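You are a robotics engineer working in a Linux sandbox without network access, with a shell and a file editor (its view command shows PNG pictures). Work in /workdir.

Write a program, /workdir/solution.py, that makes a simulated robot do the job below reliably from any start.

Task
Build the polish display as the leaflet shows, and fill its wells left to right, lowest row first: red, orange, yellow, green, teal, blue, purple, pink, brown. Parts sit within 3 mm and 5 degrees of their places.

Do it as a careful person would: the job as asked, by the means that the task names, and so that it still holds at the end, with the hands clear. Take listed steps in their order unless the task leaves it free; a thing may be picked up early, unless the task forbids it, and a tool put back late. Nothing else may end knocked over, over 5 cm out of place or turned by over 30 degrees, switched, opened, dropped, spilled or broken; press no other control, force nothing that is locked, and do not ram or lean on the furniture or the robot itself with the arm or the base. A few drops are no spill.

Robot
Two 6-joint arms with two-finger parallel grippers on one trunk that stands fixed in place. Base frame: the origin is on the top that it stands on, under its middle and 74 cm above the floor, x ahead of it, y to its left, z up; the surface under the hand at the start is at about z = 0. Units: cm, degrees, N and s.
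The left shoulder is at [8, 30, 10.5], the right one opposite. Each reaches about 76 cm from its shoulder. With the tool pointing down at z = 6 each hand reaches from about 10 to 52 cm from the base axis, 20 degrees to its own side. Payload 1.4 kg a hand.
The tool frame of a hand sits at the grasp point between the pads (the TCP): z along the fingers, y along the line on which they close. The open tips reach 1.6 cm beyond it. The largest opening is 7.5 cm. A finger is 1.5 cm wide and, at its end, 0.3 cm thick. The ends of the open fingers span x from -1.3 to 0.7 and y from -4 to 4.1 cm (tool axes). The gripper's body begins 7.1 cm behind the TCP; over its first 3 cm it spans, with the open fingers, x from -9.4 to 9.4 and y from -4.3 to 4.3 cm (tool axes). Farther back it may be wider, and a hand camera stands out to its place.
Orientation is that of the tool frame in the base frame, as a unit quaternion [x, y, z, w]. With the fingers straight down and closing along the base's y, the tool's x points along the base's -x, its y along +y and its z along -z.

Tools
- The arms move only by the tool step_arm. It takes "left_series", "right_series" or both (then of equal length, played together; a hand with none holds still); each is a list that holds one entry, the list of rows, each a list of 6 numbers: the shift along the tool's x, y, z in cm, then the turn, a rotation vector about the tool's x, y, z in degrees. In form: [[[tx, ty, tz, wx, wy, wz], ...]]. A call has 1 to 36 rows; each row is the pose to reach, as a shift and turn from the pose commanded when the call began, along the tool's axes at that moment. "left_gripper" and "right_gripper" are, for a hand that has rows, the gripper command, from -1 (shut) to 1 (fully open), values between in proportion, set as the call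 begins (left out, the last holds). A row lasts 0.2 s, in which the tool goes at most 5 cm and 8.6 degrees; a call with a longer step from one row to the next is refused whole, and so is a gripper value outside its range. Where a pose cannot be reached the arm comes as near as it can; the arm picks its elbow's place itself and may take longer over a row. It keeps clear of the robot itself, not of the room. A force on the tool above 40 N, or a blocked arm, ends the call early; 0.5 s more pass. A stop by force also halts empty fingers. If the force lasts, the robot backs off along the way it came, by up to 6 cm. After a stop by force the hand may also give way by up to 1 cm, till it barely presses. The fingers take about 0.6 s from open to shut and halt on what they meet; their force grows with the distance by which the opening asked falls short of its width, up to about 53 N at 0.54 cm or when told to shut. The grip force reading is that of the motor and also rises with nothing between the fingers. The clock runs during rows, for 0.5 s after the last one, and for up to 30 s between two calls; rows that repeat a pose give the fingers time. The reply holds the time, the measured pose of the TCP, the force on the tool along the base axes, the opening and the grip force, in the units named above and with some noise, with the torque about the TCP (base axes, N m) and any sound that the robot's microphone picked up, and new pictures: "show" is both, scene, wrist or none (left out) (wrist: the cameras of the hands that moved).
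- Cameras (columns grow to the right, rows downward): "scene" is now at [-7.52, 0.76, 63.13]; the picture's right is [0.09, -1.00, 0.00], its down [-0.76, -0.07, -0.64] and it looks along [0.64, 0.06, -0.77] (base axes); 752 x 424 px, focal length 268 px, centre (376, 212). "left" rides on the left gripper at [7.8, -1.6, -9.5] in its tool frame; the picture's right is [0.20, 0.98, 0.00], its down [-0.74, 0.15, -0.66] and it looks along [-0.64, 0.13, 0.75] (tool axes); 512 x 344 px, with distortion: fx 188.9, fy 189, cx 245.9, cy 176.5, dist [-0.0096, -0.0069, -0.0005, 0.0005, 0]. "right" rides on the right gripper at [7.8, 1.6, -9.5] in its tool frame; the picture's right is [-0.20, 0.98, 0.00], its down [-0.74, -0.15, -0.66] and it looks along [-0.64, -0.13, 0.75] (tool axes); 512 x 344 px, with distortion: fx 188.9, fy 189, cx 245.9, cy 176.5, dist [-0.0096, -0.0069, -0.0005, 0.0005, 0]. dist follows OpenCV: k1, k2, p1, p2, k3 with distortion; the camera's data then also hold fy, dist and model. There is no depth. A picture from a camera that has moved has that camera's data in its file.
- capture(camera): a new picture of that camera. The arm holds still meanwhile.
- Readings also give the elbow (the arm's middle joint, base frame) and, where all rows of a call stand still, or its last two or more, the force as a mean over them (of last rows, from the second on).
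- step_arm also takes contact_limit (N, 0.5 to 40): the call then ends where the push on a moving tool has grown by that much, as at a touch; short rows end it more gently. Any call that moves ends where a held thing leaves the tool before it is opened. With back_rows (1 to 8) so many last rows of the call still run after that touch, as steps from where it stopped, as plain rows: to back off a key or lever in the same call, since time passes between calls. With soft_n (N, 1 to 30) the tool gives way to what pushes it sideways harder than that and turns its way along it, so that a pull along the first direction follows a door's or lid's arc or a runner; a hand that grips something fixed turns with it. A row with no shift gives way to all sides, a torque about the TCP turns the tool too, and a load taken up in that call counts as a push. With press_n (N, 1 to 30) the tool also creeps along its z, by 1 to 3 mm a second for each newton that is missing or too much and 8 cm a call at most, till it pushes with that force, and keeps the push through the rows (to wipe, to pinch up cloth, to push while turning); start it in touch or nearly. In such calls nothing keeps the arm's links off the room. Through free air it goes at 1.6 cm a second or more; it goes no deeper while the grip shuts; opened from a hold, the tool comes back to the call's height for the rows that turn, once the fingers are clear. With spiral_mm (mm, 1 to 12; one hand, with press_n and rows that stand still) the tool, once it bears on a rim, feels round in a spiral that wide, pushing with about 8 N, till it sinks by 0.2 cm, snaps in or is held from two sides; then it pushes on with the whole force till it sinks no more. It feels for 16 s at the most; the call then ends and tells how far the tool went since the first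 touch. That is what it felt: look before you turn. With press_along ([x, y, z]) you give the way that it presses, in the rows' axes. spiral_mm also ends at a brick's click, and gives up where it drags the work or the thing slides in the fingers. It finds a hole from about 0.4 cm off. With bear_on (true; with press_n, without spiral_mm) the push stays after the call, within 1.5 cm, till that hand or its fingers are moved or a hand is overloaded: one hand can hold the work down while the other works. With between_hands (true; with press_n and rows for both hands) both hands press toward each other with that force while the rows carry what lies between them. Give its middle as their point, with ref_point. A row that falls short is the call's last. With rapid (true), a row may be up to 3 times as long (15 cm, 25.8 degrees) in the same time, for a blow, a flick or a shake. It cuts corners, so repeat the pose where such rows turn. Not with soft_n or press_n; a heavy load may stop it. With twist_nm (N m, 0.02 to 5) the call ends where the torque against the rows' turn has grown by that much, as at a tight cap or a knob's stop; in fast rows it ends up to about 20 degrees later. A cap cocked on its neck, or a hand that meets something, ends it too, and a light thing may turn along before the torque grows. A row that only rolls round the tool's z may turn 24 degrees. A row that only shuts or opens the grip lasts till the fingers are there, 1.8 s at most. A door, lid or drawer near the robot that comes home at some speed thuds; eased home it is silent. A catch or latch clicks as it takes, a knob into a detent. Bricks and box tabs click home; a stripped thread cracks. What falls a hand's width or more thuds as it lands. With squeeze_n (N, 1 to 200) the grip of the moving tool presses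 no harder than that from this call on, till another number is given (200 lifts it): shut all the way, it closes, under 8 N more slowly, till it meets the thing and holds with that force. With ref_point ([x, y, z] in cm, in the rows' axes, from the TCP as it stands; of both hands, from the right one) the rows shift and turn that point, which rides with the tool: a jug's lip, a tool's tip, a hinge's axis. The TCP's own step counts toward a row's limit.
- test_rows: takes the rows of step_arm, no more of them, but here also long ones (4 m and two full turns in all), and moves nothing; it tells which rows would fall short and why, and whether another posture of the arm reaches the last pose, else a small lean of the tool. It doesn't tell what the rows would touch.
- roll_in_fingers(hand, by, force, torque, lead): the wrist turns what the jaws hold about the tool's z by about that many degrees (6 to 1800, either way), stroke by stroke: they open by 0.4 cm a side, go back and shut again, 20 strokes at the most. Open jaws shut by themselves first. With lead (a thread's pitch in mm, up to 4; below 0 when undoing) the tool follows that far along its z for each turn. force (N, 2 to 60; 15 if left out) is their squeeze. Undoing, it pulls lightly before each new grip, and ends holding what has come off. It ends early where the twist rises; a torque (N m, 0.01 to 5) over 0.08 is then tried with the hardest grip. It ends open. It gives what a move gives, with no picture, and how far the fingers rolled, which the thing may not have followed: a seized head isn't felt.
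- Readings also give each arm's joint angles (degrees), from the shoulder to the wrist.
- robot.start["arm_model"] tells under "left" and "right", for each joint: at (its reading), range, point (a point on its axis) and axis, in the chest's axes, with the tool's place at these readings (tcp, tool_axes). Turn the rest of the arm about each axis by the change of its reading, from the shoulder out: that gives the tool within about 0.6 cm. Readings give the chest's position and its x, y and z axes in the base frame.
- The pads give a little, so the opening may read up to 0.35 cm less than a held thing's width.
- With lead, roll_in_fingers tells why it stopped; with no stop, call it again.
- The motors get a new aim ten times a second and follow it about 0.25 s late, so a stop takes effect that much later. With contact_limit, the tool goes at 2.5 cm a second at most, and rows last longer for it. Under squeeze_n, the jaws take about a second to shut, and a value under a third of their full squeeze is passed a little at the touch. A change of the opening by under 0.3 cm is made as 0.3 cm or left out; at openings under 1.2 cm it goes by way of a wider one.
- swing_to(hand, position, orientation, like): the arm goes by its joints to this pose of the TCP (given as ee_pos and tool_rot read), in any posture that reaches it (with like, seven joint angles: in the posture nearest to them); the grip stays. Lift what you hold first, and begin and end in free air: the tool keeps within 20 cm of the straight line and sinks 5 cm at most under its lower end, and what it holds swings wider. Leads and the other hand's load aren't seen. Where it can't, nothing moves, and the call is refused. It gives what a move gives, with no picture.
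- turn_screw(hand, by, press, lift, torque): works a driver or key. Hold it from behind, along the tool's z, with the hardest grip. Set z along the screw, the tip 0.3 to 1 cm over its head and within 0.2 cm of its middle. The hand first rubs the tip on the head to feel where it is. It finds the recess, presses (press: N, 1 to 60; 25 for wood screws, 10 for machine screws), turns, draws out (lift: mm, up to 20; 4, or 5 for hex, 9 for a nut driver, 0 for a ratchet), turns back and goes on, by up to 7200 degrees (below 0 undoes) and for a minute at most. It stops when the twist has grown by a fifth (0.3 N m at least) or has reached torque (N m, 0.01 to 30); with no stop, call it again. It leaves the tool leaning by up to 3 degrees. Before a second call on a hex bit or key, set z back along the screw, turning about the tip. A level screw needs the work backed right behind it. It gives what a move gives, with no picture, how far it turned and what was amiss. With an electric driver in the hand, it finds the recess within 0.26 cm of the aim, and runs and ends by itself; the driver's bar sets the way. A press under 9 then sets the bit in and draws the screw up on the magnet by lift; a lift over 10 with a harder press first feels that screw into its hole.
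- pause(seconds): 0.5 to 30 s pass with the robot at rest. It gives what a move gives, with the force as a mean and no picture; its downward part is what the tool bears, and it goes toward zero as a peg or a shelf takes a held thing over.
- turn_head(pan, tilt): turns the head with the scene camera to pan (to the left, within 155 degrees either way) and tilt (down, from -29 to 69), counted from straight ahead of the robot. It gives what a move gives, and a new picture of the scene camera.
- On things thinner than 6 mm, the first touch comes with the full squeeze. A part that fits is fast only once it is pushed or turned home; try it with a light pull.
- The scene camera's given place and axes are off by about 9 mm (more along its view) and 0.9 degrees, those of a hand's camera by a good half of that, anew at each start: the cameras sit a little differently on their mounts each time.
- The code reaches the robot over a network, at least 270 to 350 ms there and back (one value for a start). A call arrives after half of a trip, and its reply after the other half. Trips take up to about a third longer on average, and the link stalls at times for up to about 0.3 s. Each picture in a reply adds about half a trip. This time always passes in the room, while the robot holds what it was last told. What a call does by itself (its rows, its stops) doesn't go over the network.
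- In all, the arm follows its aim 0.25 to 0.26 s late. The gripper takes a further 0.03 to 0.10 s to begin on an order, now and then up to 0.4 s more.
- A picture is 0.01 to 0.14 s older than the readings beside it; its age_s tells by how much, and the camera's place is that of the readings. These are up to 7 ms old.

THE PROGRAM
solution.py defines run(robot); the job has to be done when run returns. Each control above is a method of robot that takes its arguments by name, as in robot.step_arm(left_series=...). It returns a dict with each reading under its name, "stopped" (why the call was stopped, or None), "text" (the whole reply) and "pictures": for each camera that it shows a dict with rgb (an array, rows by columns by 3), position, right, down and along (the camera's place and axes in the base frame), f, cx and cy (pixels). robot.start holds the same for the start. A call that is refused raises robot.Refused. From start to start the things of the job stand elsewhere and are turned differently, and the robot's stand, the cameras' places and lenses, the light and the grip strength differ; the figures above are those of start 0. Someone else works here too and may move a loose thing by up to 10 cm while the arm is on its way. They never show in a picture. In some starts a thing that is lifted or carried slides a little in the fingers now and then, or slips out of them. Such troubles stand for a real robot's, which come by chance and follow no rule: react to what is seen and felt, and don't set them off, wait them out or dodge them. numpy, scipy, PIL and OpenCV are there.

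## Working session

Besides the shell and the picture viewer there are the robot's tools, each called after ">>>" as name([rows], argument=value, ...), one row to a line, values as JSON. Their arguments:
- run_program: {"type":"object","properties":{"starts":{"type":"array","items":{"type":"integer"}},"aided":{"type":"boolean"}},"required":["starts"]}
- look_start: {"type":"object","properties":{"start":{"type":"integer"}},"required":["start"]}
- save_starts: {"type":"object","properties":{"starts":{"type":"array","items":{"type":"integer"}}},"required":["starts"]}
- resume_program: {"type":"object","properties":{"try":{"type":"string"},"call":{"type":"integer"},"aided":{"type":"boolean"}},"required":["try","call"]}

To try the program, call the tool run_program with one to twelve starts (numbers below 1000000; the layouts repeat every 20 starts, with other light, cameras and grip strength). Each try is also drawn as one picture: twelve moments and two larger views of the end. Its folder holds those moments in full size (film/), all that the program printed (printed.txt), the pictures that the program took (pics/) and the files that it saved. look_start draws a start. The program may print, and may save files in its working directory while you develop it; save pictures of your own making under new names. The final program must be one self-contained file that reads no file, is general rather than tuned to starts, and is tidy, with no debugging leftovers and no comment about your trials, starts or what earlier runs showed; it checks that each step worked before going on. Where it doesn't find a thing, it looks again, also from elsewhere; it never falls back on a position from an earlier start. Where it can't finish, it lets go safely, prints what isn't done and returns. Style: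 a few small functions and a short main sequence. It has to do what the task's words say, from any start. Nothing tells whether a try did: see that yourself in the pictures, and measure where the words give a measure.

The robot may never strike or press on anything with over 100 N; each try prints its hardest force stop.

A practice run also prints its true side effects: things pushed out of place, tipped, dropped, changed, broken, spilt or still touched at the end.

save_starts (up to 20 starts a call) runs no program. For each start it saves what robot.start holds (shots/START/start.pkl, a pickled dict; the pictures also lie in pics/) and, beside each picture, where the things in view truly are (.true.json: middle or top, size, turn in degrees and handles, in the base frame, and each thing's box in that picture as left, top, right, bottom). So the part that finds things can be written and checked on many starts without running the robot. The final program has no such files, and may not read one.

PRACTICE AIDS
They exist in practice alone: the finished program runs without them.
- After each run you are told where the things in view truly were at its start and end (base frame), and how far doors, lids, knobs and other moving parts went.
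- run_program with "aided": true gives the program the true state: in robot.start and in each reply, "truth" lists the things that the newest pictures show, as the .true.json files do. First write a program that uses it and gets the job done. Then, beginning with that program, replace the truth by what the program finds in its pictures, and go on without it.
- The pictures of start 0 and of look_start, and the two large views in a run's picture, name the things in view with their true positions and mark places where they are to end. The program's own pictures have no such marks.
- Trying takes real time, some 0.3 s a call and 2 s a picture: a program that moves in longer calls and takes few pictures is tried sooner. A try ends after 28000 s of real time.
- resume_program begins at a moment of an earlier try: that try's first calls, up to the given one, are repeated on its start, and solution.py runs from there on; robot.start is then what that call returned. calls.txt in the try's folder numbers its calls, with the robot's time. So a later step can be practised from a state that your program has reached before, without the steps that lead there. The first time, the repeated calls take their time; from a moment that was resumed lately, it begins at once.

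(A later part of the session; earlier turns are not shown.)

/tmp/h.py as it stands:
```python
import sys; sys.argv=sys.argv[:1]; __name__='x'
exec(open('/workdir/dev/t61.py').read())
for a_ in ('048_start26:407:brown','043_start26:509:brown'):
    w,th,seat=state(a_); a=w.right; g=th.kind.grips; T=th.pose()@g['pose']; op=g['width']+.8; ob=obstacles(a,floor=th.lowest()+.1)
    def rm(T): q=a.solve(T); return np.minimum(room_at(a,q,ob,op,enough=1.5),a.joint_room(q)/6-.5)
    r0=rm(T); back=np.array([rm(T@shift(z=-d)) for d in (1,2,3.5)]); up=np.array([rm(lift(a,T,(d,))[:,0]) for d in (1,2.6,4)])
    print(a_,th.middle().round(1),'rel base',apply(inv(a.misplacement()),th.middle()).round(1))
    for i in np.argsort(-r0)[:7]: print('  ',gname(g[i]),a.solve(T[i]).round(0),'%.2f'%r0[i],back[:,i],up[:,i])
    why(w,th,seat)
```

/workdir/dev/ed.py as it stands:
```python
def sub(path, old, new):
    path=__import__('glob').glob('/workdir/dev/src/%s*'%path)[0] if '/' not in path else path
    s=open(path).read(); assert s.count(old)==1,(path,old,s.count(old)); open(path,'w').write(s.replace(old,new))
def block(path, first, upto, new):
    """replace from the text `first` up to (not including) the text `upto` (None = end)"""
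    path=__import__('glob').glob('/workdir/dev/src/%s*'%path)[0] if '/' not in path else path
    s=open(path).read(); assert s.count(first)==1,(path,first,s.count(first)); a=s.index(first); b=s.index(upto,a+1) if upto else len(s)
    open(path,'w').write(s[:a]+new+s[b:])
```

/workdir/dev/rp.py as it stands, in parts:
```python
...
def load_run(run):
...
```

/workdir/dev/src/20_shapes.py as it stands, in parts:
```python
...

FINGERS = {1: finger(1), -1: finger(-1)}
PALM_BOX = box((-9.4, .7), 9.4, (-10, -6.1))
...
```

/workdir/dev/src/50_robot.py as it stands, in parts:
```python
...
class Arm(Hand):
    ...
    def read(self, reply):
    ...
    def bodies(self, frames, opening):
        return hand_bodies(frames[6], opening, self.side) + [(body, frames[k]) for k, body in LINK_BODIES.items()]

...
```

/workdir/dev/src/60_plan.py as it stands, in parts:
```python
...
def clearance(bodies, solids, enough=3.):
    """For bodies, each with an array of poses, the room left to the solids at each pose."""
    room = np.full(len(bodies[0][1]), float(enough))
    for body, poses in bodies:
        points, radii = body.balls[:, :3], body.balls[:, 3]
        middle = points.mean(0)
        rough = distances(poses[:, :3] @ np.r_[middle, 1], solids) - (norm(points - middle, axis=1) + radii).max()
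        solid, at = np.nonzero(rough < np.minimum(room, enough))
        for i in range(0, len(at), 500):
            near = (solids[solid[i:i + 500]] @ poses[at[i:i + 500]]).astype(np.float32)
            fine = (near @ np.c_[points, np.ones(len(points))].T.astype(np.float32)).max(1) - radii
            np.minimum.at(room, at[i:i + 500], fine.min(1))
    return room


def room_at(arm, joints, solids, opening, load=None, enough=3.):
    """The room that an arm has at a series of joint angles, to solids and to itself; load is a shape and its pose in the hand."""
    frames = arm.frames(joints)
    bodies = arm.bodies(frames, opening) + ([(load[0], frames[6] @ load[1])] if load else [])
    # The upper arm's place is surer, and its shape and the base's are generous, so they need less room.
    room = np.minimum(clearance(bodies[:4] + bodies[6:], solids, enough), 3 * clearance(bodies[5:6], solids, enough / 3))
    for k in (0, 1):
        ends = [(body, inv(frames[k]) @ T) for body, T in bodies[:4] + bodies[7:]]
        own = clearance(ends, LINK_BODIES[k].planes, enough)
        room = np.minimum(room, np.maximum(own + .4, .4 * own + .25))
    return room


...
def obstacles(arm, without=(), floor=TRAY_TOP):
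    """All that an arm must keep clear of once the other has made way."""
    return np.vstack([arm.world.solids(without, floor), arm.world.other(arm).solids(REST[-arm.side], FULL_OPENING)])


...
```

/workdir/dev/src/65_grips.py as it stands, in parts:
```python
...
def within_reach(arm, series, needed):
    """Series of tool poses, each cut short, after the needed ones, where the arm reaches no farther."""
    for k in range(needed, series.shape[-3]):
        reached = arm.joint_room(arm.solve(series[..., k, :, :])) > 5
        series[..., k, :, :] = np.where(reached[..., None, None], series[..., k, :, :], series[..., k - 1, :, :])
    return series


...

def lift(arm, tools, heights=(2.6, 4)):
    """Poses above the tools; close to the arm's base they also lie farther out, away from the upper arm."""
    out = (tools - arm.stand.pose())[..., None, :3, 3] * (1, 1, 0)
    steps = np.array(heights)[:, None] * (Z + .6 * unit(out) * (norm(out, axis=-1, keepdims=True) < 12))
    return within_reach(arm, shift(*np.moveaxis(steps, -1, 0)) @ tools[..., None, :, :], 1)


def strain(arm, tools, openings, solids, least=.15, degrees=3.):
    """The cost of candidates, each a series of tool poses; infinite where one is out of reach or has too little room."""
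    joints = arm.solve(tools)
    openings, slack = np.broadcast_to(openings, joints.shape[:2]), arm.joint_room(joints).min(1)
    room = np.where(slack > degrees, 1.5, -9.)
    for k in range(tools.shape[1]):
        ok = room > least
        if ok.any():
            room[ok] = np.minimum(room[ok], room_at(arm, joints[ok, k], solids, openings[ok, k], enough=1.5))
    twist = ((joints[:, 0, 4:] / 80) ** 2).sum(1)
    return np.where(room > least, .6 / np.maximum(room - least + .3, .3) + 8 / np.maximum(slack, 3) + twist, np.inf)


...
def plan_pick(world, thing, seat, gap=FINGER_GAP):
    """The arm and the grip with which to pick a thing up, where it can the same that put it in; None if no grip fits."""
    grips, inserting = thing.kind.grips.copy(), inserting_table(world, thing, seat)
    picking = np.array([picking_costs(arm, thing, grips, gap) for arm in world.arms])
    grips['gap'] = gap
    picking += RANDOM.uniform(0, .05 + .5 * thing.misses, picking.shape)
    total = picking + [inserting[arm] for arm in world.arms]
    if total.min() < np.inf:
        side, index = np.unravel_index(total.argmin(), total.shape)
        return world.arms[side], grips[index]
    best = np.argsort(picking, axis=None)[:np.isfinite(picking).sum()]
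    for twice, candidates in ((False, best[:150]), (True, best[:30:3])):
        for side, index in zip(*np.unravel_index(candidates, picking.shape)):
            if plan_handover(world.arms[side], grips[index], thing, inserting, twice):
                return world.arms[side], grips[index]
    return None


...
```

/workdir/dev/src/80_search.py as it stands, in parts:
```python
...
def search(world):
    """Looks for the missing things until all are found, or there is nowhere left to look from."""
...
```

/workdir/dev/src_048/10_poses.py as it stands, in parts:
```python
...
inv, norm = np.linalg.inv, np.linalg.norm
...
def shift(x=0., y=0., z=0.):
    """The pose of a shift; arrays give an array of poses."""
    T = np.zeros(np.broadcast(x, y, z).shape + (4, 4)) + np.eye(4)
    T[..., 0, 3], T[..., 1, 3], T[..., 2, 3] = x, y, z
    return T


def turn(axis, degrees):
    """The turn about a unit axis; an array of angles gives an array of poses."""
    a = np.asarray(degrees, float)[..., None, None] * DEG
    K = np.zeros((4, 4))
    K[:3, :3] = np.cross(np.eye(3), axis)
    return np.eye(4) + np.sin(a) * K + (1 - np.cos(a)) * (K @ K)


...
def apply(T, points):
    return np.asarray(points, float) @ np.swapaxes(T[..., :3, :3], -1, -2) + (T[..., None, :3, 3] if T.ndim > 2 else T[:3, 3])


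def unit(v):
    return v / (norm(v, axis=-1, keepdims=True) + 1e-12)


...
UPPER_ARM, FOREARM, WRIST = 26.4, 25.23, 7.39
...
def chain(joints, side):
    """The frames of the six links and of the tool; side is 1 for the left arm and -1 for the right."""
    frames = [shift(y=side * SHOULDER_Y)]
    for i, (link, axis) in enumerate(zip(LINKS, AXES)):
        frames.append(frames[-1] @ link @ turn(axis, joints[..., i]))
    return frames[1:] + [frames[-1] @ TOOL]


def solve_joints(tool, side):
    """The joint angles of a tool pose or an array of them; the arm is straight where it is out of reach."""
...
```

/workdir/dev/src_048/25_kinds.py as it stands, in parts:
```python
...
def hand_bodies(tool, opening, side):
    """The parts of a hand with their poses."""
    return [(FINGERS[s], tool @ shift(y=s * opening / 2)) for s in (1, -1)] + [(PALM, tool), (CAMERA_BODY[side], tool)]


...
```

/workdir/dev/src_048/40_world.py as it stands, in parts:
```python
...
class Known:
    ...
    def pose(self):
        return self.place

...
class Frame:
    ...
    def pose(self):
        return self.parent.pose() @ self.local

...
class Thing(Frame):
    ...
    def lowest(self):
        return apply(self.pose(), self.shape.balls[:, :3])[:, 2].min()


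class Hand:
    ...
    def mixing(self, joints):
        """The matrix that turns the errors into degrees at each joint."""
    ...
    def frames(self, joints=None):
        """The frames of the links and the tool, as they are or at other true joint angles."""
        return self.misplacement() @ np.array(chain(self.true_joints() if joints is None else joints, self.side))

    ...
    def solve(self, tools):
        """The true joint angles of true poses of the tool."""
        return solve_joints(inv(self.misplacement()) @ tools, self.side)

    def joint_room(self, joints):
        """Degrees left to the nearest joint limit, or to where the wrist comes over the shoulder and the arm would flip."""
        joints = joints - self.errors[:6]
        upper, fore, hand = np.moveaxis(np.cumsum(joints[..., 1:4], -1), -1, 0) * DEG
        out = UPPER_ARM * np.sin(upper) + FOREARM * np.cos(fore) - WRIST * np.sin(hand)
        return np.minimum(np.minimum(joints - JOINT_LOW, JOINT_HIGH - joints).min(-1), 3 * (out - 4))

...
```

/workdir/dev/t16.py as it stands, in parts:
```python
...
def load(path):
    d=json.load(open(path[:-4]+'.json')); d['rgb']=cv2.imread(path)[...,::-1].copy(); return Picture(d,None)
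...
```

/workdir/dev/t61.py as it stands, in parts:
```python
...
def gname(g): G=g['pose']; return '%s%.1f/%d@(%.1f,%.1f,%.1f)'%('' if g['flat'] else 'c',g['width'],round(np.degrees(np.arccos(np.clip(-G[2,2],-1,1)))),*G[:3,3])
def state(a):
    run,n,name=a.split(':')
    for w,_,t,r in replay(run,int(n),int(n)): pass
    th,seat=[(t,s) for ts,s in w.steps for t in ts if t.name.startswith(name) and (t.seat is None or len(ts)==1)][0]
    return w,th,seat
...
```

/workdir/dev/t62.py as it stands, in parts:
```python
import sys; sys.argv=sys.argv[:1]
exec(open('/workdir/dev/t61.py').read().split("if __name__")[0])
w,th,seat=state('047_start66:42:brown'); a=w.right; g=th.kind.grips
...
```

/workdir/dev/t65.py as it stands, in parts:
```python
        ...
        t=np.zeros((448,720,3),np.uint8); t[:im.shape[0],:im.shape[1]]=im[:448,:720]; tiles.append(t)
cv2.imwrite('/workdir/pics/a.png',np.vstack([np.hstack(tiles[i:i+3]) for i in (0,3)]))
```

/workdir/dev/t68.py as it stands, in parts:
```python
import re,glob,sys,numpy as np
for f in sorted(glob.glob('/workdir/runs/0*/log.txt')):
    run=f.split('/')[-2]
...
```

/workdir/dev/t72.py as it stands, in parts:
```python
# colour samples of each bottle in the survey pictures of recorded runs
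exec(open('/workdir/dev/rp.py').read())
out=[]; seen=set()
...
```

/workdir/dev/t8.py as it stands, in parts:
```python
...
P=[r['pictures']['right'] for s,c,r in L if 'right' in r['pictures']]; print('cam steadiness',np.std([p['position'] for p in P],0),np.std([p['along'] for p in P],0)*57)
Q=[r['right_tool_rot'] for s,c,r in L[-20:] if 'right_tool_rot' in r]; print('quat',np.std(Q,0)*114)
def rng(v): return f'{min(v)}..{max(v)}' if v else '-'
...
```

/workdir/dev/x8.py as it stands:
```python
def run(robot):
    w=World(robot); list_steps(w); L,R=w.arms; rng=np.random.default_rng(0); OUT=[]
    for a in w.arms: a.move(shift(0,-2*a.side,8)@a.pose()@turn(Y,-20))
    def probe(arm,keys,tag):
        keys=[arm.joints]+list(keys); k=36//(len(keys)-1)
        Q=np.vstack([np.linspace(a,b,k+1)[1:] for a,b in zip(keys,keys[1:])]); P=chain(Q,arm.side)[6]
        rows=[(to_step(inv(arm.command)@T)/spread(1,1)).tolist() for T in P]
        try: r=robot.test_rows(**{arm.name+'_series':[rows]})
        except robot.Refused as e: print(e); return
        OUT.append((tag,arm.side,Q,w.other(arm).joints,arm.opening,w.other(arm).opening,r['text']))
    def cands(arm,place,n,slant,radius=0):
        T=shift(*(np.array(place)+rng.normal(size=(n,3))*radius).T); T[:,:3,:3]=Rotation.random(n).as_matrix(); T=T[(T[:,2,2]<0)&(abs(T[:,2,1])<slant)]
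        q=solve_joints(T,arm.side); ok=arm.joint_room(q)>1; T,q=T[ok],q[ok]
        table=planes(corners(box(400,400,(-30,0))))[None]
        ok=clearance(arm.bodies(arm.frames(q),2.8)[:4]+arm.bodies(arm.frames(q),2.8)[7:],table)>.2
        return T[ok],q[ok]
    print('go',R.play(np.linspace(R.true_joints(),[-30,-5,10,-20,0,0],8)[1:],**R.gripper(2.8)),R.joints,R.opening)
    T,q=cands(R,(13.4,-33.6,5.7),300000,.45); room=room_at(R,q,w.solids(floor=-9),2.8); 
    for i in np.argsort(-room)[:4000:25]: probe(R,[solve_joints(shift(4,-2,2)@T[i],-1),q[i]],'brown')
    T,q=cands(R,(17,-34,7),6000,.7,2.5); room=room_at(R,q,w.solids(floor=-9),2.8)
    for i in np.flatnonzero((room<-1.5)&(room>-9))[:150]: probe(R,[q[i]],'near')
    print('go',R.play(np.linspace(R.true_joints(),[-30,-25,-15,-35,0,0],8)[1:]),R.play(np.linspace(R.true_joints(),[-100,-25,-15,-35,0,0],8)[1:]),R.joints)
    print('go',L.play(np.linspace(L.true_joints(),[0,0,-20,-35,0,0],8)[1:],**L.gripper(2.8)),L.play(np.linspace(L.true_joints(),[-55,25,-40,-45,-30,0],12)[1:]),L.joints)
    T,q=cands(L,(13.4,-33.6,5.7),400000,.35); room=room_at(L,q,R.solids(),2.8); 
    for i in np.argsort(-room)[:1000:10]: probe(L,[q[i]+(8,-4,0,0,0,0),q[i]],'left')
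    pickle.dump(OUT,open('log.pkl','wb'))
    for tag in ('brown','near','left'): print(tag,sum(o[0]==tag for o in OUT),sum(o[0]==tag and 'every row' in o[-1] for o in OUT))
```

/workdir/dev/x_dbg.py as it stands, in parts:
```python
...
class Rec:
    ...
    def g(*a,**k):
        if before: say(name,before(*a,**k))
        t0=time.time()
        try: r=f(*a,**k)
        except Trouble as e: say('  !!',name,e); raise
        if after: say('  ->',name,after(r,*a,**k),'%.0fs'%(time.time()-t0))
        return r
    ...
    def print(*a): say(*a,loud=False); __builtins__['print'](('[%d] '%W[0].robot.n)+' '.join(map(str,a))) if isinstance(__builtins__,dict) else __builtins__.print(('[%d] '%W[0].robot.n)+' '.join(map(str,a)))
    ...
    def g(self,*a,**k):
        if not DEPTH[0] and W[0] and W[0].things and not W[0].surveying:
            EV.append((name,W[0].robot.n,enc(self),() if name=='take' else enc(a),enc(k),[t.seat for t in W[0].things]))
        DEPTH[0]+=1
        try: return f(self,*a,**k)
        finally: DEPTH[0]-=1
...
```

```bash
cd /workdir; cat > /tmp/g2.py <<'E'
exec(open('/workdir/dev/rp.py').read())
import re
from scipy.spatial import cKDTree
O=pickle.load(open('/workdir/runs/046_start6/log.pkl','rb'))
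OK=[];BAD=[]
for o in O:
    if o[0]=='left': continue
    rows=[] if 'every row' in o[-1] else [int(x) for x in re.findall(r'\d+',o[-1].split('(')[0])]
    first=min(rows) if rows else 37
    OK+=[(q,o[4]) for q in o[2][:first-1][-8:]]
    if rows and 'meet' in o[-1]: BAD.append((o[2][first-1],o[4]))
for run in glob.glob('/workdir/runs/049_start*'):
    L,EV=load_run(run.split('/')[-1]); cmd=None
    for n,(name,k,r) in enumerate(L):
        if 'right_ee_pos' not in r: continue
        T=pose(Rotation.from_quat(r['right_tool_rot']).as_matrix(),r['right_ee_pos']); q=solve_joints(T,-1)
        if 'would meet' in r.get('text',''): BAD.append((solve_joints(T@shift(z=.5),-1),r['right_width']))
def pts(S,k):
    Q=np.array([s[0] for s in S]); op=np.array([s[1] for s in S]); fr=chain(Q,-1)
    return [apply(inv(fr[k])@T,b.balls[:,:3]) for b,T in hand_bodies(fr[6],op,-1)]
im=np.full((760,1600,3),255,np.uint8)
for col,k in enumerate((1,0)):
  A,B=pts(OK,k),pts(BAD,k)
  for j,(a,b) in enumerate(zip(A,B)):
    if j==1: continue
    if j==0: a=np.concatenate([A[0],A[1]],1); b=np.concatenate([B[0],B[1]],1)
    a=a.reshape(-1,3); a=a[(abs(a[:,0])<9)&(a[:,2]<14)&(abs(a[:,1])<8)]; x0=(col*3+max(j-1,0))*260+80
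    d=cKDTree(a).query(b)[0] if len(a) else None
    for P,c in ((a,(200,200,200)),)+(((b[np.arange(len(b)),np.argmin(np.hypot(b[...,0],np.maximum(abs(b[...,1])-4,0)+np.maximum(-b[...,2],0)),1)],(0,0,255)),) if k else ()):
        for p in P[abs(P[:,1])<4.5]: cv2.circle(im,(int(x0+20*p[0]),int(320-20*p[2])),1,c,-1)
        for p in P[(P[:,2]>-2)&(P[:,2]<(2 if j==0 else 9))]: cv2.circle(im,(int(x0+20*p[0]),int(600-20*p[1])),1,c,-1)
    bx=np.array([(-3.6,3.6),(-4.8,4.8),(-3.6,15)] if k else [(-4,4),(-4,4),(-11,3)])
    cv2.rectangle(im,(int(x0+20*bx[0,0]),int(320-20*bx[2,0])),(int(x0+20*bx[0,1]),int(320-20*bx[2,1])),(255,0,0)); cv2.rectangle(im,(int(x0+20*bx[0,0]),int(600-20*bx[1,0])),(int(x0+20*bx[0,1]),int(600-20*bx[1,1])),(255,0,0))
    cv2.putText(im,'%d %s'%(k,['finger','','palm','cam'][j]),(x0-70,15),0,.5,(0,0,0))
cv2.imwrite('/workdir/pics/a.png',im); print(len(OK),len(BAD))
E
python3 /tmp/g2.py
```

```text
2480 96
```

View /workdir/pics/a.png

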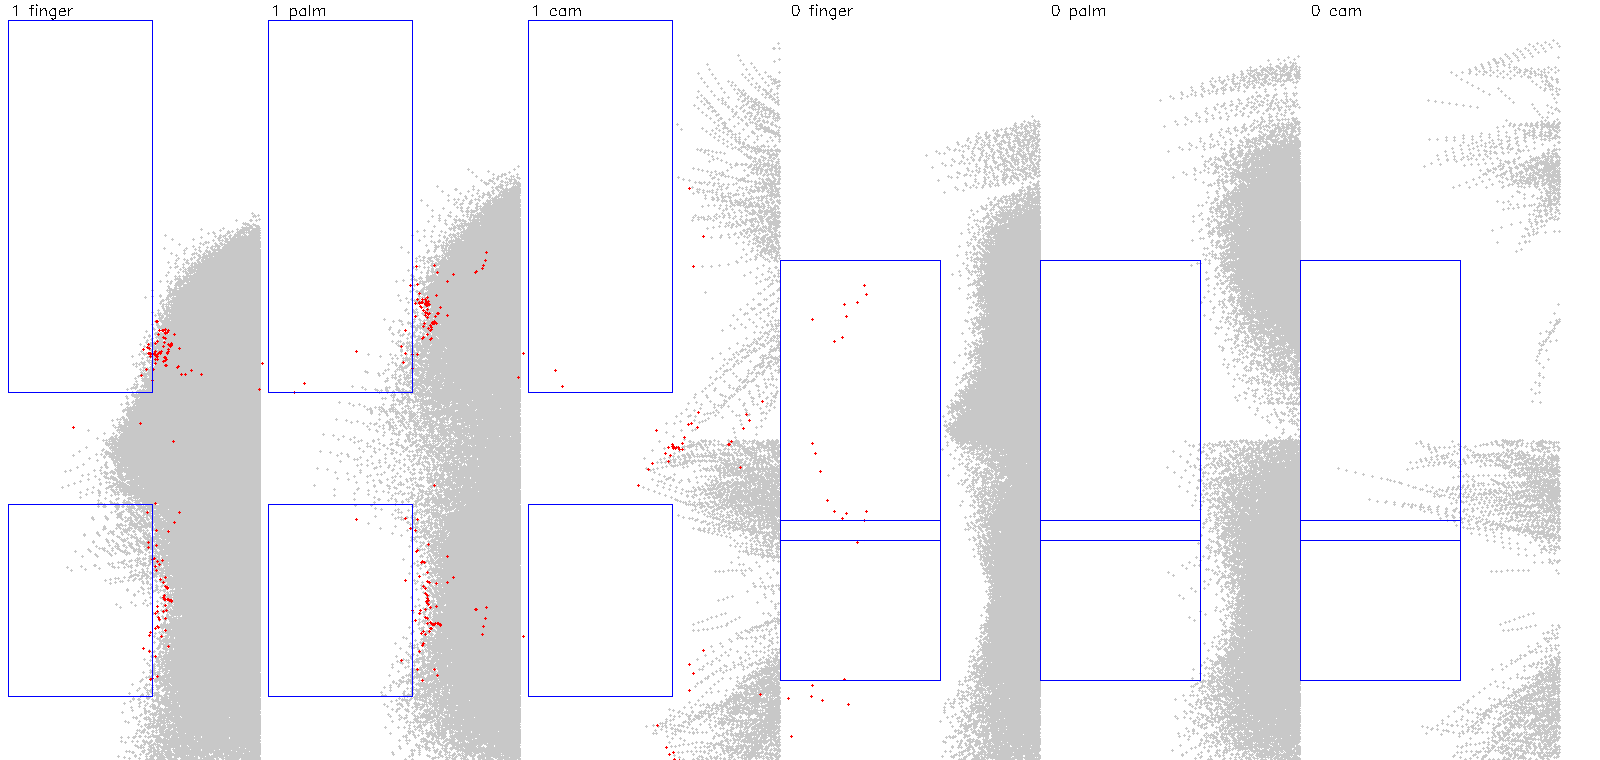

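```bash
cd /workdir; python3 - <<'E'
s=open('/tmp/g2.py').read(); s=s[:s.index('im=np.full')]
s+='''
def dist(S,z0):
    P=pts(S,1); R=[b.balls[:,3] for b,_ in hand_bodies(np.eye(4),1,-1)]
    D=np.array([(norm(p-np.clip(p[...,2:],z0,26)*Z,axis=-1)-r).min(1) for p,r in zip(P,R)]); return np.array([np.minimum(D[0],D[1]),D[2],D[3]])
for z0 in (-.5,0,.5):
    a,b=dist(OK,z0),dist(BAD,z0); lim=np.percentile(a,.3,axis=1)
    print(z0,'ok min',a.min(1).round(2),'0.3%',lim.round(2),'2%',np.percentile(a,2,axis=1).round(2)); m=(b-lim[:,None]); print('   blocked rel',np.percentile(m.min(0),(10,25,50,75,90,97)).round(2),np.bincount(m.argmin(0)))
    print('   blocked fingers',np.sort(b[0])[::4].round(1))
P=pts(OK,0); print([round((norm(p-np.clip(p[...,2:],-10,-1)*Z,axis=-1)).min(),2) for p in P])
'''
exec(s)
E
```

```text
-0.5 ok min [4.29 3.26 2.73] 0.3% [4.33 3.54 3.09] 2% [4.55 4.09 3.92]
   blocked rel [-0.27 -0.08  0.15  0.25  1.32  1.97] [83  9  4]
   blocked fingers [3.9 4.  4.1 4.1 4.2 4.2 4.3 4.3 4.3 4.4 4.4 4.5 4.5 4.5 4.5 4.6 4.6 4.6 4.6 5.  6.  6.3 6.7 9.8]
0 ok min [4.33 3.48 2.73] 0.3% [4.47 3.72 3.09] 2% [4.67 4.15 3.92]
   blocked rel [-0.25 -0.1   0.19  0.28  1.36  1.88] [83  9  4]
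   blocked fingers [3.9 4.1 4.2 4.3 4.3 4.4 4.4 4.4 4.5 4.5 4.6 4.6 4.7 4.7 4.7 4.7 4.7 4.7 4.8 5.  6.1 6.3 6.9 9.9]
0.5 ok min [4.38 3.71 2.73] 0.3% [4.58 3.92 3.09] 2% [4.83 4.2  3.92]
   blocked rel [-0.22 -0.09  0.28  0.34  1.38  1.84] [82 10  4]
   blocked fingers [ 3.9  4.2  4.4  4.4  4.4  4.5  4.5  4.6  4.6  4.6  4.7  4.9  4.9  4.9  4.9  4.9  4.9  4.9  5.   5.1  6.3  6.4  7.2 10. ]
[np.float64(5.71), np.float64(5.9), np.float64(5.34), np.float64(7.96)]
```

```bash
cd /workdir; cat > /tmp/k2.py <<'E'
import sys; sys.argv=sys.argv[:1]; __name__='x'
exec(open('/workdir/dev/t61.py').read())
import re
def cap(Q,op):
    fr=chain(Q,-1); D=[(norm(p-np.clip(p[...,2:],0,26)*Z,axis=-1)-b.balls[:,3]).min(1) for b,T in hand_bodies(fr[6],op,-1) for p in [apply(inv(fr[1])@T,b.balls[:,:3])]]
    return np.array([np.minimum(D[0],D[1]),D[2],D[3]])
for s in (66,86,126,26,106,146):
    run='049_start%d'%s; l=[l for l in open('/workdir/runs/'+run+'/log.txt') if re.search('(!!|->) close_in',l)][0]; n=int(l[1:l.index(']')])-3
    w,th,seat=state('%s:%d:brown'%(run,n)); a=w.right; g=th.kind.grips; T=th.pose()@g['pose']; op=g['width']+.8; q=a.solve(T)
    ob=obstacles(a,floor=th.lowest()+.1); fr=a.frames(q); bod=a.bodies(fr,op)
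    ok=np.flatnonzero((a.joint_room(q)>3)&(clearance(bod[:4],ob)>-.15)); q,g,op=q[ok],g[ok],op[ok]
    ex=np.array([x-a.mixing(x)@a.errors for x in q]); A,B,C=cap(q,op),cap(q-a.errors[:6],op),cap(ex,op); sc=np.minimum(C[0],C[1:].min(0)+.9)
    print(s,a.errors[:6].round(1),l[:12])
    for i in np.argsort(-sc)[:5]: print('   ',gname(g[i]),q[i].round(0),'true',A[:,i],'off',B[:,i],'exact',C[:,i])
E
python3 /tmp/k2.py
```

```text
66 [-0.4 -0.  -0.5  2.5  0.3  3. ] [38]   !! cl
    c1.4/45@(0.4,-0.4,5.4) [-66.  11.  31.   2.  11. -11.] true [5.86 6.44 4.79] off [6.43 6.57 5.44] exact [6.5  6.65 5.5 ]
    c1.4/45@(0.1,-0.1,5.1) [-66.  11.  32.   1.  11. -11.] true [5.79 6.16 4.7 ] off [6.29 6.29 5.35] exact [6.35 6.37 5.4 ]
    c1.4/30@(0.3,-0.3,5.5) [-64.  -6.  35.  -1.   9. -16.] true [4.89 5.05 5.04] off [5.44 5.17 5.69] exact [5.59 5.33 5.77]
    c1.4/45@(0.5,-0.2,5.4) [-51.  14.  28.   3.   6.  -6.] true [6.55 8.08 3.92] off [7.28 8.26 4.52] exact [7.31 8.34 4.58]
    c1.4/30@(0.1,-0.1,5.1) [-64.  -6.  36.  -2.   9. -16.] true [4.82 4.77 4.97] off [5.29 4.92 5.62] exact [5.43 5.07 5.7 ]
86 [-0.2  0.  -0.2  2.3  0.8  3.1] [40]   !! cl
    c1.4/45@(-0.4,0.4,5.4) [-64.  12.  30.   3.  11. -11.] true [5.95 6.67 4.9 ] off [6.58 6.91 5.58] exact [6.59 6.94 5.62]
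    c1.4/45@(-0.1,0.1,5.1) [-63.  12.  31.   2.  11. -11.] true [5.84 6.39 4.8 ] off [6.47 6.63 5.48] exact [6.48 6.66 5.52]
    c1.4/30@(-0.3,0.3,5.5) [-61.  -4.  34.  -0.   9. -16.] true [5.09 5.38 5.13] off [5.68 5.6  5.81] exact [5.75 5.69 5.86]
    c1.4/30@(-0.1,0.1,5.1) [-61.  -4.  35.  -1.   9. -16.] true [4.98 5.09 5.05] off [5.59 5.32 5.73] exact [5.66 5.41 5.78]
    c1.4/45@(-0.5,0.2,5.4) [-48.  15.  27.   4.   6.  -6.] true [6.52 8.28 3.96] off [7.32 8.56 4.6 ] exact [7.29 8.59 4.64]
126 [-0.   0.  -0.4  2.5  0.4  2.8] [41]   !! cl
    c1.4/45@(0.4,-0.4,5.4) [-61.  13.  30.   2.  10. -10.] true [6.36 7.15 4.69] off [7.03 7.37 5.32] exact [7.06 7.41 5.36]
    c1.4/45@(0.1,-0.1,5.1) [-61.  13.  31.   1.  10. -10.] true [6.26 6.88 4.58] off [6.93 7.1  5.21] exact [6.96 7.14 5.25]
    c1.4/30@(0.3,-0.3,5.5) [-59.  -4.  34.  -1.   8. -14.] true [5.46 5.75 4.73] off [6.08 5.95 5.37] exact [6.14 6.03 5.42]
    c1.4/30@(0.1,-0.1,5.1) [-59.  -4.  35.  -3.   8. -15.] true [5.37 5.48 4.65] off [5.98 5.72 5.28] exact [6.05 5.79 5.33]
    c1.4/45@(0.2,-0.5,5.4) [-77.   9.  34.  -0.  14. -15.] true [5.26 5.1  5.47] off [5.8  5.36 6.09] exact [5.85 5.4  6.13]
26 [-0.4 -0.2 -0.6  2.1  0.6  3.3] [23]   -> cl
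    c1.4/45@(-0.4,0.4,5.4) [-64.  14.  30.   1.  11. -10.] true [6.53 7.15 4.89] off [6.93 7.14 5.54] exact [6.96 7.22 5.58]
    c1.4/45@(-0.1,0.1,5.1) [-64.  14.  31.   0.  11. -11.] true [6.44 6.89 4.79] off [6.79 6.87 5.44] exact [6.84 6.95 5.48]
    c1.4/30@(-0.3,0.3,5.5) [-62.  -3.  34.  -2.   9. -15.] true [5.59 5.73 4.99] off [5.95 5.71 5.66] exact [6.07 5.87 5.73]
    c1.4/30@(-0.1,0.1,5.1) [-62.  -2.  35.  -3.   9. -15.] true [5.51 5.46 4.91] off [5.81 5.47 5.58] exact [5.95 5.63 5.64]
    c1.4/45@(-0.2,0.5,5.4) [-81.  10.  34.  -0.  15. -15.] true [5.39 5.05 5.69] off [5.62 5.08 6.36] exact [5.69 5.17 6.39]
106 [-0.3  0.1 -0.7  2.1  0.7  3.2] [28]   -> cl
    c1.4/45@(-0.4,0.4,5.4) [-62.  14.  29.   2.  10. -11.] true [6.48 7.18 5.03] off [6.86 7.18 5.64] exact [6.9  7.27 5.7 ]
    c1.4/45@(-0.1,0.1,5.1) [-62.  14.  30.   1.  11. -11.] true [6.37 6.91 4.92] off [6.75 6.91 5.53] exact [6.81 6.99 5.59]
    c1.4/30@(-0.3,0.3,5.5) [-60.  -2.  34.  -1.   8. -15.] true [5.59 5.83 5.14] off [5.94 5.81 5.76] exact [6.08 5.98 5.84]
    c1.4/30@(-0.1,0.1,5.1) [-59.  -2.  35.  -2.   8. -16.] true [5.5  5.56 5.05] off [5.84 5.56 5.68] exact [5.99 5.72 5.76]
    c1.4/45@(-0.2,0.5,5.4) [-78.  10.  34.   0.  15. -16.] true [5.36 5.09 5.86] off [5.61 5.12 6.48] exact [5.7  5.22 6.54]
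146 [-0.4  0.3 -0.7  2.6  0.9  3.8] [30]   -> cl
    c1.4/45@(-0.4,0.4,5.4) [-63.  12.  30.   2.  11. -11.] true [6.17 6.83 4.86] off [6.7  6.89 5.6 ] exact [6.74 6.98 5.65]
    c1.4/45@(-0.1,0.1,5.1) [-63.  12.  31.   1.  11. -11.] true [6.07 6.56 4.75] off [6.54 6.61 5.5 ] exact [6.6  6.7  5.55]
    c1.4/30@(-0.3,0.3,5.5) [-61.  -4.  34.  -1.   9. -15.] true [5.25 5.47 5.02] off [5.74 5.51 5.78] exact [5.87 5.67 5.85]
    c1.4/30@(-0.1,0.1,5.1) [-61.  -4.  35.  -2.   9. -16.] true [5.16 5.19 4.95] off [5.59 5.26 5.7 ] exact [5.74 5.42 5.77]
    c1.4/45@(-0.5,0.2,5.4) [-48.  15.  27.   3.   6.  -6.] true [6.77 8.42 3.93] off [7.47 8.54 4.6 ] exact [7.5  8.62 4.66]
```

```bash
cd /workdir; python3 - <<'E'
exec(open('/workdir/dev/ed.py').read())
block('60','''    # The upper arm's place is surer''','''    return room


def surroundings''','''    # The upper arm's place is surer and its shape is generous, so it needs less room.
    room = np.minimum(clearance(bodies[:4] + bodies[6:], solids, enough), 3 * clearance(bodies[5:6], solids, enough / 3))
    for k, link in OWN_LINKS.items():
        ends = [(body, inv(frames[k]) @ T) for body, T in bodies[:4] + bodies[7:]]
        room = np.min([room, clearance(ends[:2], link, enough), clearance(ends[2:], link, enough) + .9], axis=0)
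''')
sub('20','''FINGERS = {1:''','''def capsule(low, high, radius):
    """The planes round a rod along z with rounded ends."""
    normals = (turn(Z, np.arange(0, 360, 20))[:, None] @ turn(Y, np.arange(15, 180, 25)))[..., :3, 2].reshape(1, -1, 3)
    return np.concatenate([normals, -np.maximum(low * normals[..., 2:], high * normals[..., 2:]) - radius], -1)


FINGERS = {1:''')
s=open('/workdir/dev/src/20_shapes.py').read().rstrip('\n')+'''
OWN_LINKS = {0: capsule(-10, -1, 4.4), 1: capsule(0, UPPER_ARM, 4.4)}  # what the robot keeps its fingers out of

'''
open('/workdir/dev/src/20_shapes.py','w').write(s)
block('65','def lift(arm','def strain','''def lift(arm, tools, heights=(2.6, 4)):
    return within_reach(arm, shift(z=np.array(heights)) @ tools[..., None, :, :], 1)


''')
sub('65','.05 + .5 * thing.misses','.05 + thing.misses')
E
tail -c 300 dev/src/20_shapes.py; head -c 100 dev/src/25_kinds.py; dev/build.sh;  sed -i "s/'043_start26:509:brown')/'049_start66:35:brown','049_start86:37:brown')/; s/\[:7\]/[:4]/" /tmp/h.py; python3 /tmp/h.py | grep -v "^     "
```

```text
ER_ARM), 3.6) for y in (-1.2, 1.2))),
               2: rods(((0, 0, .7), (FOREARM, 0, .7), 4.2)), 3: rods(((4, 0, -WRIST), (7, 0, -WRIST), 3.6)), 5: rods(((0, 0, 1), (0, 0, -5), 3.2))}
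OWN_LINKS = {0: capsule(-10, -1, 4.4), 1: capsule(0, UPPER_ARM, 4.4)}  # what the robot keeps its fingers out of

# ---------------------------------------------------------------- how each kind of part is held and048_start26:407:brown [ 13.2 -33.6   3.3] rel base [ 12.2 -33.7   3.4]
   c1.4/45@(-0.2,-0.5,5.4) [-47.  14.  27.   4.   5.  -5.] 0.19 [0.18 0.15 0.09] [ 0.19  0.26 -0.39]
   c1.4/45@(-0.5,-0.2,5.4) [-79.   8.  34.   1.  14. -15.] 0.19 [0.18 0.15 0.52] [ 0.18  0.02 -0.01]
   c1.4/45@(-0.4,-0.4,5.4) [-63.  12.  30.   2.  10. -10.] 0.18 [0.18 0.38 0.28] [ 0.18  0.18 -0.23]
   c1.4/45@(-0.2,-0.1,5.1) [-78.   8.  35.  -0.  14. -15.] 0.16 [0.19 0.18 0.7 ] [ 0.03 -0.15 -0.19]
brown bottle [ 13.2 -33.6   3.3] in foot [-18.6 -43.2   3.1] up [0. 0. 1.] low 0.1 None [ 45.68 -11.64  33.13]
  left pickable 0 direct 0 reach 96 room 1
  right pickable 6 direct 0 reach 277 room 13
  plan 0.7 ('right', 'c1.4/30@(-0.3,-0.3,5.5)') 2s
  plan 0.4 ('right', 'c1.4/45@(-0.2,-0.1,5.1)') 2s
049_start66:35:brown [ 12.7 -33.6   3.3] rel base [ 12.2 -33.7   3.2]
   c1.4/45@(0.5,-0.2,5.4) [-51.  14.  28.   3.   6.  -6.] 0.19 [0.18 0.15 0.11] [ 0.18  0.26 -0.3 ]
   c1.4/45@(0.2,-0.5,5.4) [-83.   7.  36.   0.  15. -15.] 0.19 [0.18 0.15 0.56] [-0.09 -0.18 -0.17]
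   c1.4/45@(0.4,-0.4,5.4) [-66.  11.  31.   2.  11. -11.] 0.18 [0.18 0.38 0.32] [ 0.17  0.17 -0.17]
   c1.4/45@(0.2,-0.1,5.1) [-50.  14.  29.   2.   6.  -6.] 0.16 [0.19 0.18 0.29] [ 0.17  0.17 -0.37]
brown bottle [ 12.7 -33.6   3.3] in foot [-18.8 -43.1   3.2] up [0. 0. 1.] low 0.1 ([13.4, -33.6, 3.2], 0) [ 45.82 -11.55  37.77]
  left pickable 0 direct 0 reach 101 room 0
  right pickable 5 direct 0 reach 262 room 10
  plan 0.7 ('right', 'c1.4/30@(0.3,-0.3,5.5)') 2s
  plan 0.4 ('right', 'c1.4/45@(0.1,-0.1,5.1)') 2s
049_start86:37:brown [ 12.9 -33.4   3.5] rel base [ 12.4 -33.6   3.5]
   c1.4/45@(-0.2,0.5,5.4) [-80.   8.  35.   1.  15. -16.] 0.19 [0.18 0.15 0.4 ] [ 0.16  0.04 -0.12]
   c1.4/45@(-0.5,0.2,5.4) [-48.  15.  27.   4.   6.  -6.] 0.19 [ 0.18  0.15 -0.07] [ 0.18  0.1  -0.47]
   c1.4/45@(-0.4,0.4,5.4) [-64.  12.  30.   3.  11. -11.] 0.18 [0.18 0.38 0.14] [ 0.17  0.2  -0.31]
   c1.4/45@(-0.1,0.2,5.1) [-80.   8.  36.  -0.  15. -16.] 0.16 [0.19 0.18 0.57] [-0.07 -0.19 -0.2 ]
brown bottle [ 12.9 -33.4   3.5] in foot [-19.1 -43.1   3.6] up [ 0.01 -0.01  1.  ] low 0.3 ([13.4, -33.6, 3.2], 0) [ 45.92 -11.22  35.82]
  left pickable 0 direct 0 reach 101 room 0
  right pickable 4 direct 0 reach 268 room 12
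  plan 0.7 ('right', 'c1.4/30@(-0.3,0.3,5.5)') 2s
  plan 0.4 ('right', 'c1.4/30@(-0.1,0.1,5.1)') 2s
```

```bash
cd /workdir; python3 - <<'E'
exec(open('/workdir/dev/ed.py').read())
block('65','def lift(arm','def strain','''def lift(arm, tools, heights=(2.6, 4)):
    """Poses above the tools; close to the arm's base they also lie farther out, away from the upper arm."""
    out = (tools - arm.stand.pose())[..., None, :3, 3] * (1, 1, 0)
    steps = np.array(heights)[:, None] * (Z + .5 * unit(out) * (norm(out, axis=-1, keepdims=True) < 12))
    return within_reach(arm, shift(*np.moveaxis(steps, -1, 0)) @ tools[..., None, :, :], 1)


''')
s=open('/workdir/dev/src/20_shapes.py').read().rstrip('\n')+'\n\n\n'; open('/workdir/dev/src/20_shapes.py','w').write(s)
E
dev/build.sh; python3 /tmp/h.py | grep -v "^     " | grep "plan\|pickable"; dev/build.sh dev/x_dbg.py
```

```text
  left pickable 0 direct 0 reach 96 room 1
  right pickable 6 direct 0 reach 277 room 13
  plan 0.7 ('right', 'c1.4/30@(-0.3,-0.3,5.5)') 2s
  plan 0.4 ('right', 'c1.4/45@(-0.2,-0.1,5.1)') 2s
  left pickable 0 direct 0 reach 101 room 0
  right pickable 5 direct 0 reach 262 room 10
  plan 0.7 ('right', 'c1.4/30@(0.3,-0.3,5.5)') 2s
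  plan 0.4 ('right', 'c1.4/30@(0.1,-0.1,5.1)') 2s
  left pickable 0 direct 0 reach 101 room 0
  right pickable 4 direct 0 reach 268 room 12
  plan 0.7 ('right', 'c1.4/30@(-0.3,0.3,5.5)') 3s
  plan 0.4 ('right', 'c1.4/30@(-0.1,0.1,5.1)') 2s
```

>>> run_program(starts=[66,55,59,86], aided=true)

```text
start 66: the program ran to its end; ended at 1826 s after 609 calls; force stops 0; side effects: none; picture: runs/050_start66/film.png
truly, at the start (base frame, cm): marble display foot middle [31.2, 10.0, 0.9], turned -89.0 degrees; stepped side panel middle [27.3, 48.6, 11.0], turned -84.0 degrees; stepped side panel middle [27.9, 43.2, 11.0], turned -84.0 degrees; white display shelf middle [29.4, 28.1, 1.6], turned 6.0 degrees; square red gel bottle middle [30.5, -24.2, 4.0], turned -89.0 degrees; square orange gel bottle middle [25.4, -30.5, 4.0], turned -89.0 degrees; square yellow gel bottle middle [48.4, -17.7, 1.3], turned 39.0 degrees; white display shelf middle [29.0, -9.2, 1.6], turned -169.0 degrees; square green gel bottle middle [46.7, -33.5, 3.2], turned 37.0 degrees; square teal gel bottle middle [17.9, -16.8, 4.0], turned 8.0 degrees; square blue gel bottle middle [38.8, -30.1, 4.0], turned 58.0 degrees; white display shelf middle [30.4, -17.2, 1.6], turned 1.0 degrees; square purple gel bottle middle [30.6, -30.4, 4.0], turned -89.0 degrees; square pink gel bottle middle [25.3, -24.3, 4.0], turned -89.0 degrees; gold front rail middle [38.9, 34.5, 1.7], turned 0.0 degrees; pink header sign middle [28.4, 38.3, 2.6], turned 6.0 degrees
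truly, at the end (base frame, cm): marble display foot middle [31.2, 10.0, 0.9], turned -89.0 degrees; stepped side panel middle [31.3, 1.2, 10.6], turned -89.0 degrees; stepped side panel middle [31.0, 18.8, 10.6], turned -89.0 degrees; white display shelf middle [36.3, 10.1, 11.8], turned -89.0 degrees; square red gel bottle middle [26.2, 15.1, 7.8], turned 1.0 degrees; square orange gel bottle middle [26.3, 9.9, 7.8], turned 1.0 degrees; square yellow gel bottle middle [26.4, 4.7, 7.8], turned 90.0 degrees; white display shelf middle [31.3, 10.0, 8.3], turned -89.0 degrees; square green gel bottle middle [31.2, 15.2, 11.3], turned 91.0 degrees; square teal gel bottle middle [31.3, 10.0, 11.3], turned 91.0 degrees; square blue gel bottle middle [31.4, 4.8, 11.3], turned -179.0 degrees; white display shelf middle [26.3, 9.9, 4.8], turned 91.0 degrees; square purple gel bottle middle [36.2, 15.3, 14.8], turned 2.0 degrees; square pink gel bottle middle [36.3, 10.1, 14.8], turned 1.0 degrees; square brown gel bottle middle [36.4, 4.8, 14.8], turned 1.0 degrees; gold front rail middle [22.7, 9.8, 3.5], turned -89.0 degrees
[48] Trying again: the side panel did not go in.
[369] Trying again: the blue bottle did not go in.
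[383] Trying again: the blue bottle did not go in.
[400] Trying again: the blue bottle does not sit right.
[461] Trying again: the fingers missed the purple bottle.
[471] Trying again: that grip no longer fits the purple bottle.
[609] The display is built and filled.
[609] seated 16 misses 6 clock 1825.9 real 1094 MB 461

start 55: the program ran to its end; ended at 1267 s after 445 calls; force stops 0; side effects: none; picture: runs/050_start55/film.png
truly, at the start (base frame, cm): marble display foot middle [34.6, 4.0, 0.9], turned -91.0 degrees; stepped side panel middle [35.2, 43.9, 11.0], turned -98.0 degrees; stepped side panel middle [34.5, 38.6, 11.0], turned -98.0 degrees; white display shelf middle [32.4, 23.5, 1.6], turned -8.0 degrees; square red gel bottle middle [48.0, -33.2, 4.0], turned 128.0 degrees; square orange gel bottle middle [31.4, -33.9, 4.0], turned -90.0 degrees; square yellow gel bottle middle [47.0, -27.6, 4.0], turned -90.0 degrees; white display shelf middle [36.5, -13.5, 1.6], turned 0.0 degrees; square green gel bottle middle [41.8, -33.9, 4.0], turned -90.0 degrees; square teal gel bottle middle [19.2, -17.5, 1.3], turned -30.0 degrees; square blue gel bottle middle [40.3, -27.7, 4.0], turned -61.0 degrees; white display shelf middle [36.6, -20.7, 1.6], turned 0.0 degrees; square purple gel bottle middle [36.6, -33.9, 4.0], turned -90.0 degrees; square pink gel bottle middle [31.4, -27.7, 4.0], turned -90.0 degrees; square brown gel bottle middle [14.5, -25.2, 3.2], turned -50.0 degrees; gold front rail middle [33.2, 29.1, 1.7], turned -8.0 degrees
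truly, at the end (base frame, cm): marble display foot middle [34.6, 4.0, 0.9], turned -91.0 degrees; stepped side panel middle [34.6, -4.8, 10.6], turned -91.0 degrees; stepped side panel middle [34.7, 12.8, 10.6], turned -91.0 degrees; white display shelf middle [39.8, 4.0, 11.8], turned -91.0 degrees; square red gel bottle middle [29.8, 9.3, 7.8], turned 179.0 degrees; square orange gel bottle middle [29.8, 4.1, 7.8], turned -1.0 degrees; square yellow gel bottle middle [29.7, -1.1, 7.8], turned 0.0 degrees; white display shelf middle [34.7, 4.0, 8.3], turned 89.0 degrees; square green gel bottle middle [34.8, 9.2, 11.3], turned 0.0 degrees; square teal gel bottle middle [34.7, 4.0, 11.3], turned 0.0 degrees; square blue gel bottle middle [34.7, -1.2, 11.3], turned -1.0 degrees; white display shelf middle [29.7, 4.1, 4.8], turned 89.0 degrees; square purple gel bottle middle [39.8, 9.2, 14.8], turned 0.0 degrees; square pink gel bottle middle [39.8, 3.9, 14.8], turned -1.0 degrees; square brown gel bottle middle [39.7, -1.2, 14.8], turned 90.0 degrees; gold front rail middle [26.2, 4.1, 3.5], turned -91.0 degrees
[445] The display is built and filled.
[445] seated 16 misses 0 clock 1266.5 real 763 MB 436

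start 59: the program ran to its end; ended at 1343 s after 468 calls; force stops 0; side effects: none; picture: runs/050_start59/film.png
truly, at the start (base frame, cm): marble display foot middle [38.0, 12.4, 0.9], turned -100.0 degrees; stepped side panel middle [36.6, 52.8, 11.0], turned -95.0 degrees; stepped side panel middle [36.1, 47.4, 11.0], turned -95.0 degrees; white display shelf middle [34.8, 32.3, 1.6], turned -5.0 degrees; square red gel bottle middle [37.3, -19.2, 4.0], turned -90.0 degrees; square orange gel bottle middle [32.1, -25.4, 4.0], turned -90.0 degrees; square yellow gel bottle middle [45.4, -20.5, 4.0], turned 136.0 degrees; white display shelf middle [37.3, -5.0, 1.6], turned 0.0 degrees; square green gel bottle middle [47.9, -26.0, 4.0], turned 104.0 degrees; square teal gel bottle middle [18.2, -18.2, 1.2], turned 140.0 degrees; square blue gel bottle middle [47.5, -12.5, 4.0], turned -95.0 degrees; white display shelf middle [32.2, -12.2, 1.6], turned 179.0 degrees; square purple gel bottle middle [36.4, -33.2, 1.2], turned -145.0 degrees; square pink gel bottle middle [32.1, -19.2, 4.0], turned -90.0 degrees; square brown gel bottle middle [15.1, -15.1, 3.2], turned -113.0 degrees; gold front rail middle [35.3, 37.9, 1.7], turned -5.0 degrees
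truly, at the end (base frame, cm): marble display foot middle [38.0, 12.4, 0.9], turned -100.0 degrees; stepped side panel middle [36.5, 3.7, 10.6], turned -100.0 degrees; stepped side panel middle [39.5, 21.1, 10.6], turned -100.0 degrees; white display shelf middle [43.0, 11.5, 11.8], turned -100.0 degrees; square red gel bottle middle [34.1, 18.4, 7.8], turned -9.0 degrees; square orange gel bottle middle [33.1, 13.3, 7.8], turned -10.0 degrees; square yellow gel bottle middle [32.3, 8.1, 7.8], turned 170.0 degrees; white display shelf middle [38.1, 12.4, 8.3], turned 80.0 degrees; square green gel bottle middle [39.0, 17.5, 11.3], turned 171.0 degrees; square teal gel bottle middle [38.1, 12.4, 11.3], turned 81.0 degrees; square blue gel bottle middle [37.2, 7.3, 11.3], turned -10.0 degrees; white display shelf middle [33.2, 13.2, 4.8], turned -100.0 degrees; square purple gel bottle middle [43.9, 16.6, 14.8], turned -99.0 degrees; square pink gel bottle middle [43.1, 11.5, 14.8], turned -10.0 degrees; square brown gel bottle middle [42.2, 6.4, 14.8], turned -10.0 degrees; gold front rail middle [29.7, 13.8, 3.5], turned -100.0 degrees
[468] The display is built and filled.
[468] seated 16 misses 0 clock 1342.6 real 787 MB 431

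start 86: the program ran to its end; ended at 1510 s after 493 calls; force stops 0; side effects: none; picture: runs/050_start86/film.png
truly, at the start (base frame, cm): marble display foot middle [31.2, 10.0, 0.9], turned -89.0 degrees; stepped side panel middle [27.3, 48.6, 11.0], turned -84.0 degrees; stepped side panel middle [27.9, 43.2, 11.0], turned -84.0 degrees; white display shelf middle [29.4, 28.1, 1.6], turned 6.0 degrees; square red gel bottle middle [30.5, -24.2, 4.0], turned -89.0 degrees; square orange gel bottle middle [25.4, -30.5, 4.0], turned -89.0 degrees; square yellow gel bottle middle [48.4, -17.7, 1.3], turned 39.0 degrees; white display shelf middle [29.0, -9.2, 1.6], turned -169.0 degrees; square green gel bottle middle [46.7, -33.5, 3.2], turned 37.0 degrees; square teal gel bottle middle [17.9, -16.8, 4.0], turned 8.0 degrees; square blue gel bottle middle [38.8, -30.1, 4.0], turned 58.0 degrees; white display shelf middle [30.4, -17.2, 1.6], turned 1.0 degrees; square purple gel bottle middle [30.6, -30.4, 4.0], turned -89.0 degrees; square pink gel bottle middle [25.3, -24.3, 4.0], turned -89.0 degrees; gold front rail middle [38.9, 34.5, 1.7], turned 0.0 degrees; pink header sign middle [28.4, 38.3, 2.6], turned 6.0 degrees
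truly, at the end (base frame, cm): marble display foot middle [31.2, 10.0, 0.9], turned -89.0 degrees; stepped side panel middle [31.3, 1.2, 10.6], turned -89.0 degrees; stepped side panel middle [31.0, 18.8, 10.6], turned -89.0 degrees; white display shelf middle [36.3, 10.1, 11.8], turned -89.0 degrees; square red gel bottle middle [26.2, 15.1, 7.8], turned 1.0 degrees; square orange gel bottle middle [26.3, 9.9, 7.8], turned 1.0 degrees; square yellow gel bottle middle [26.4, 4.7, 7.8], turned 91.0 degrees; white display shelf middle [31.3, 10.0, 8.3], turned -89.0 degrees; square green gel bottle middle [31.2, 15.2, 11.3], turned 92.0 degrees; square teal gel bottle middle [31.3, 10.0, 11.3], turned 92.0 degrees; square blue gel bottle middle [31.4, 4.8, 11.3], turned -178.0 degrees; white display shelf middle [26.3, 9.9, 4.8], turned 91.0 degrees; square purple gel bottle middle [36.2, 15.3, 14.8], turned 2.0 degrees; square pink gel bottle middle [36.3, 10.1, 14.8], turned 1.0 degrees; square brown gel bottle middle [36.3, 4.9, 14.8], turned 2.0 degrees; gold front rail middle [22.7, 9.8, 3.5], turned -89.0 degrees
[493] The display is built and filled.
[493] seated 16 misses 0 clock 1509.5 real 915 MB 455
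```

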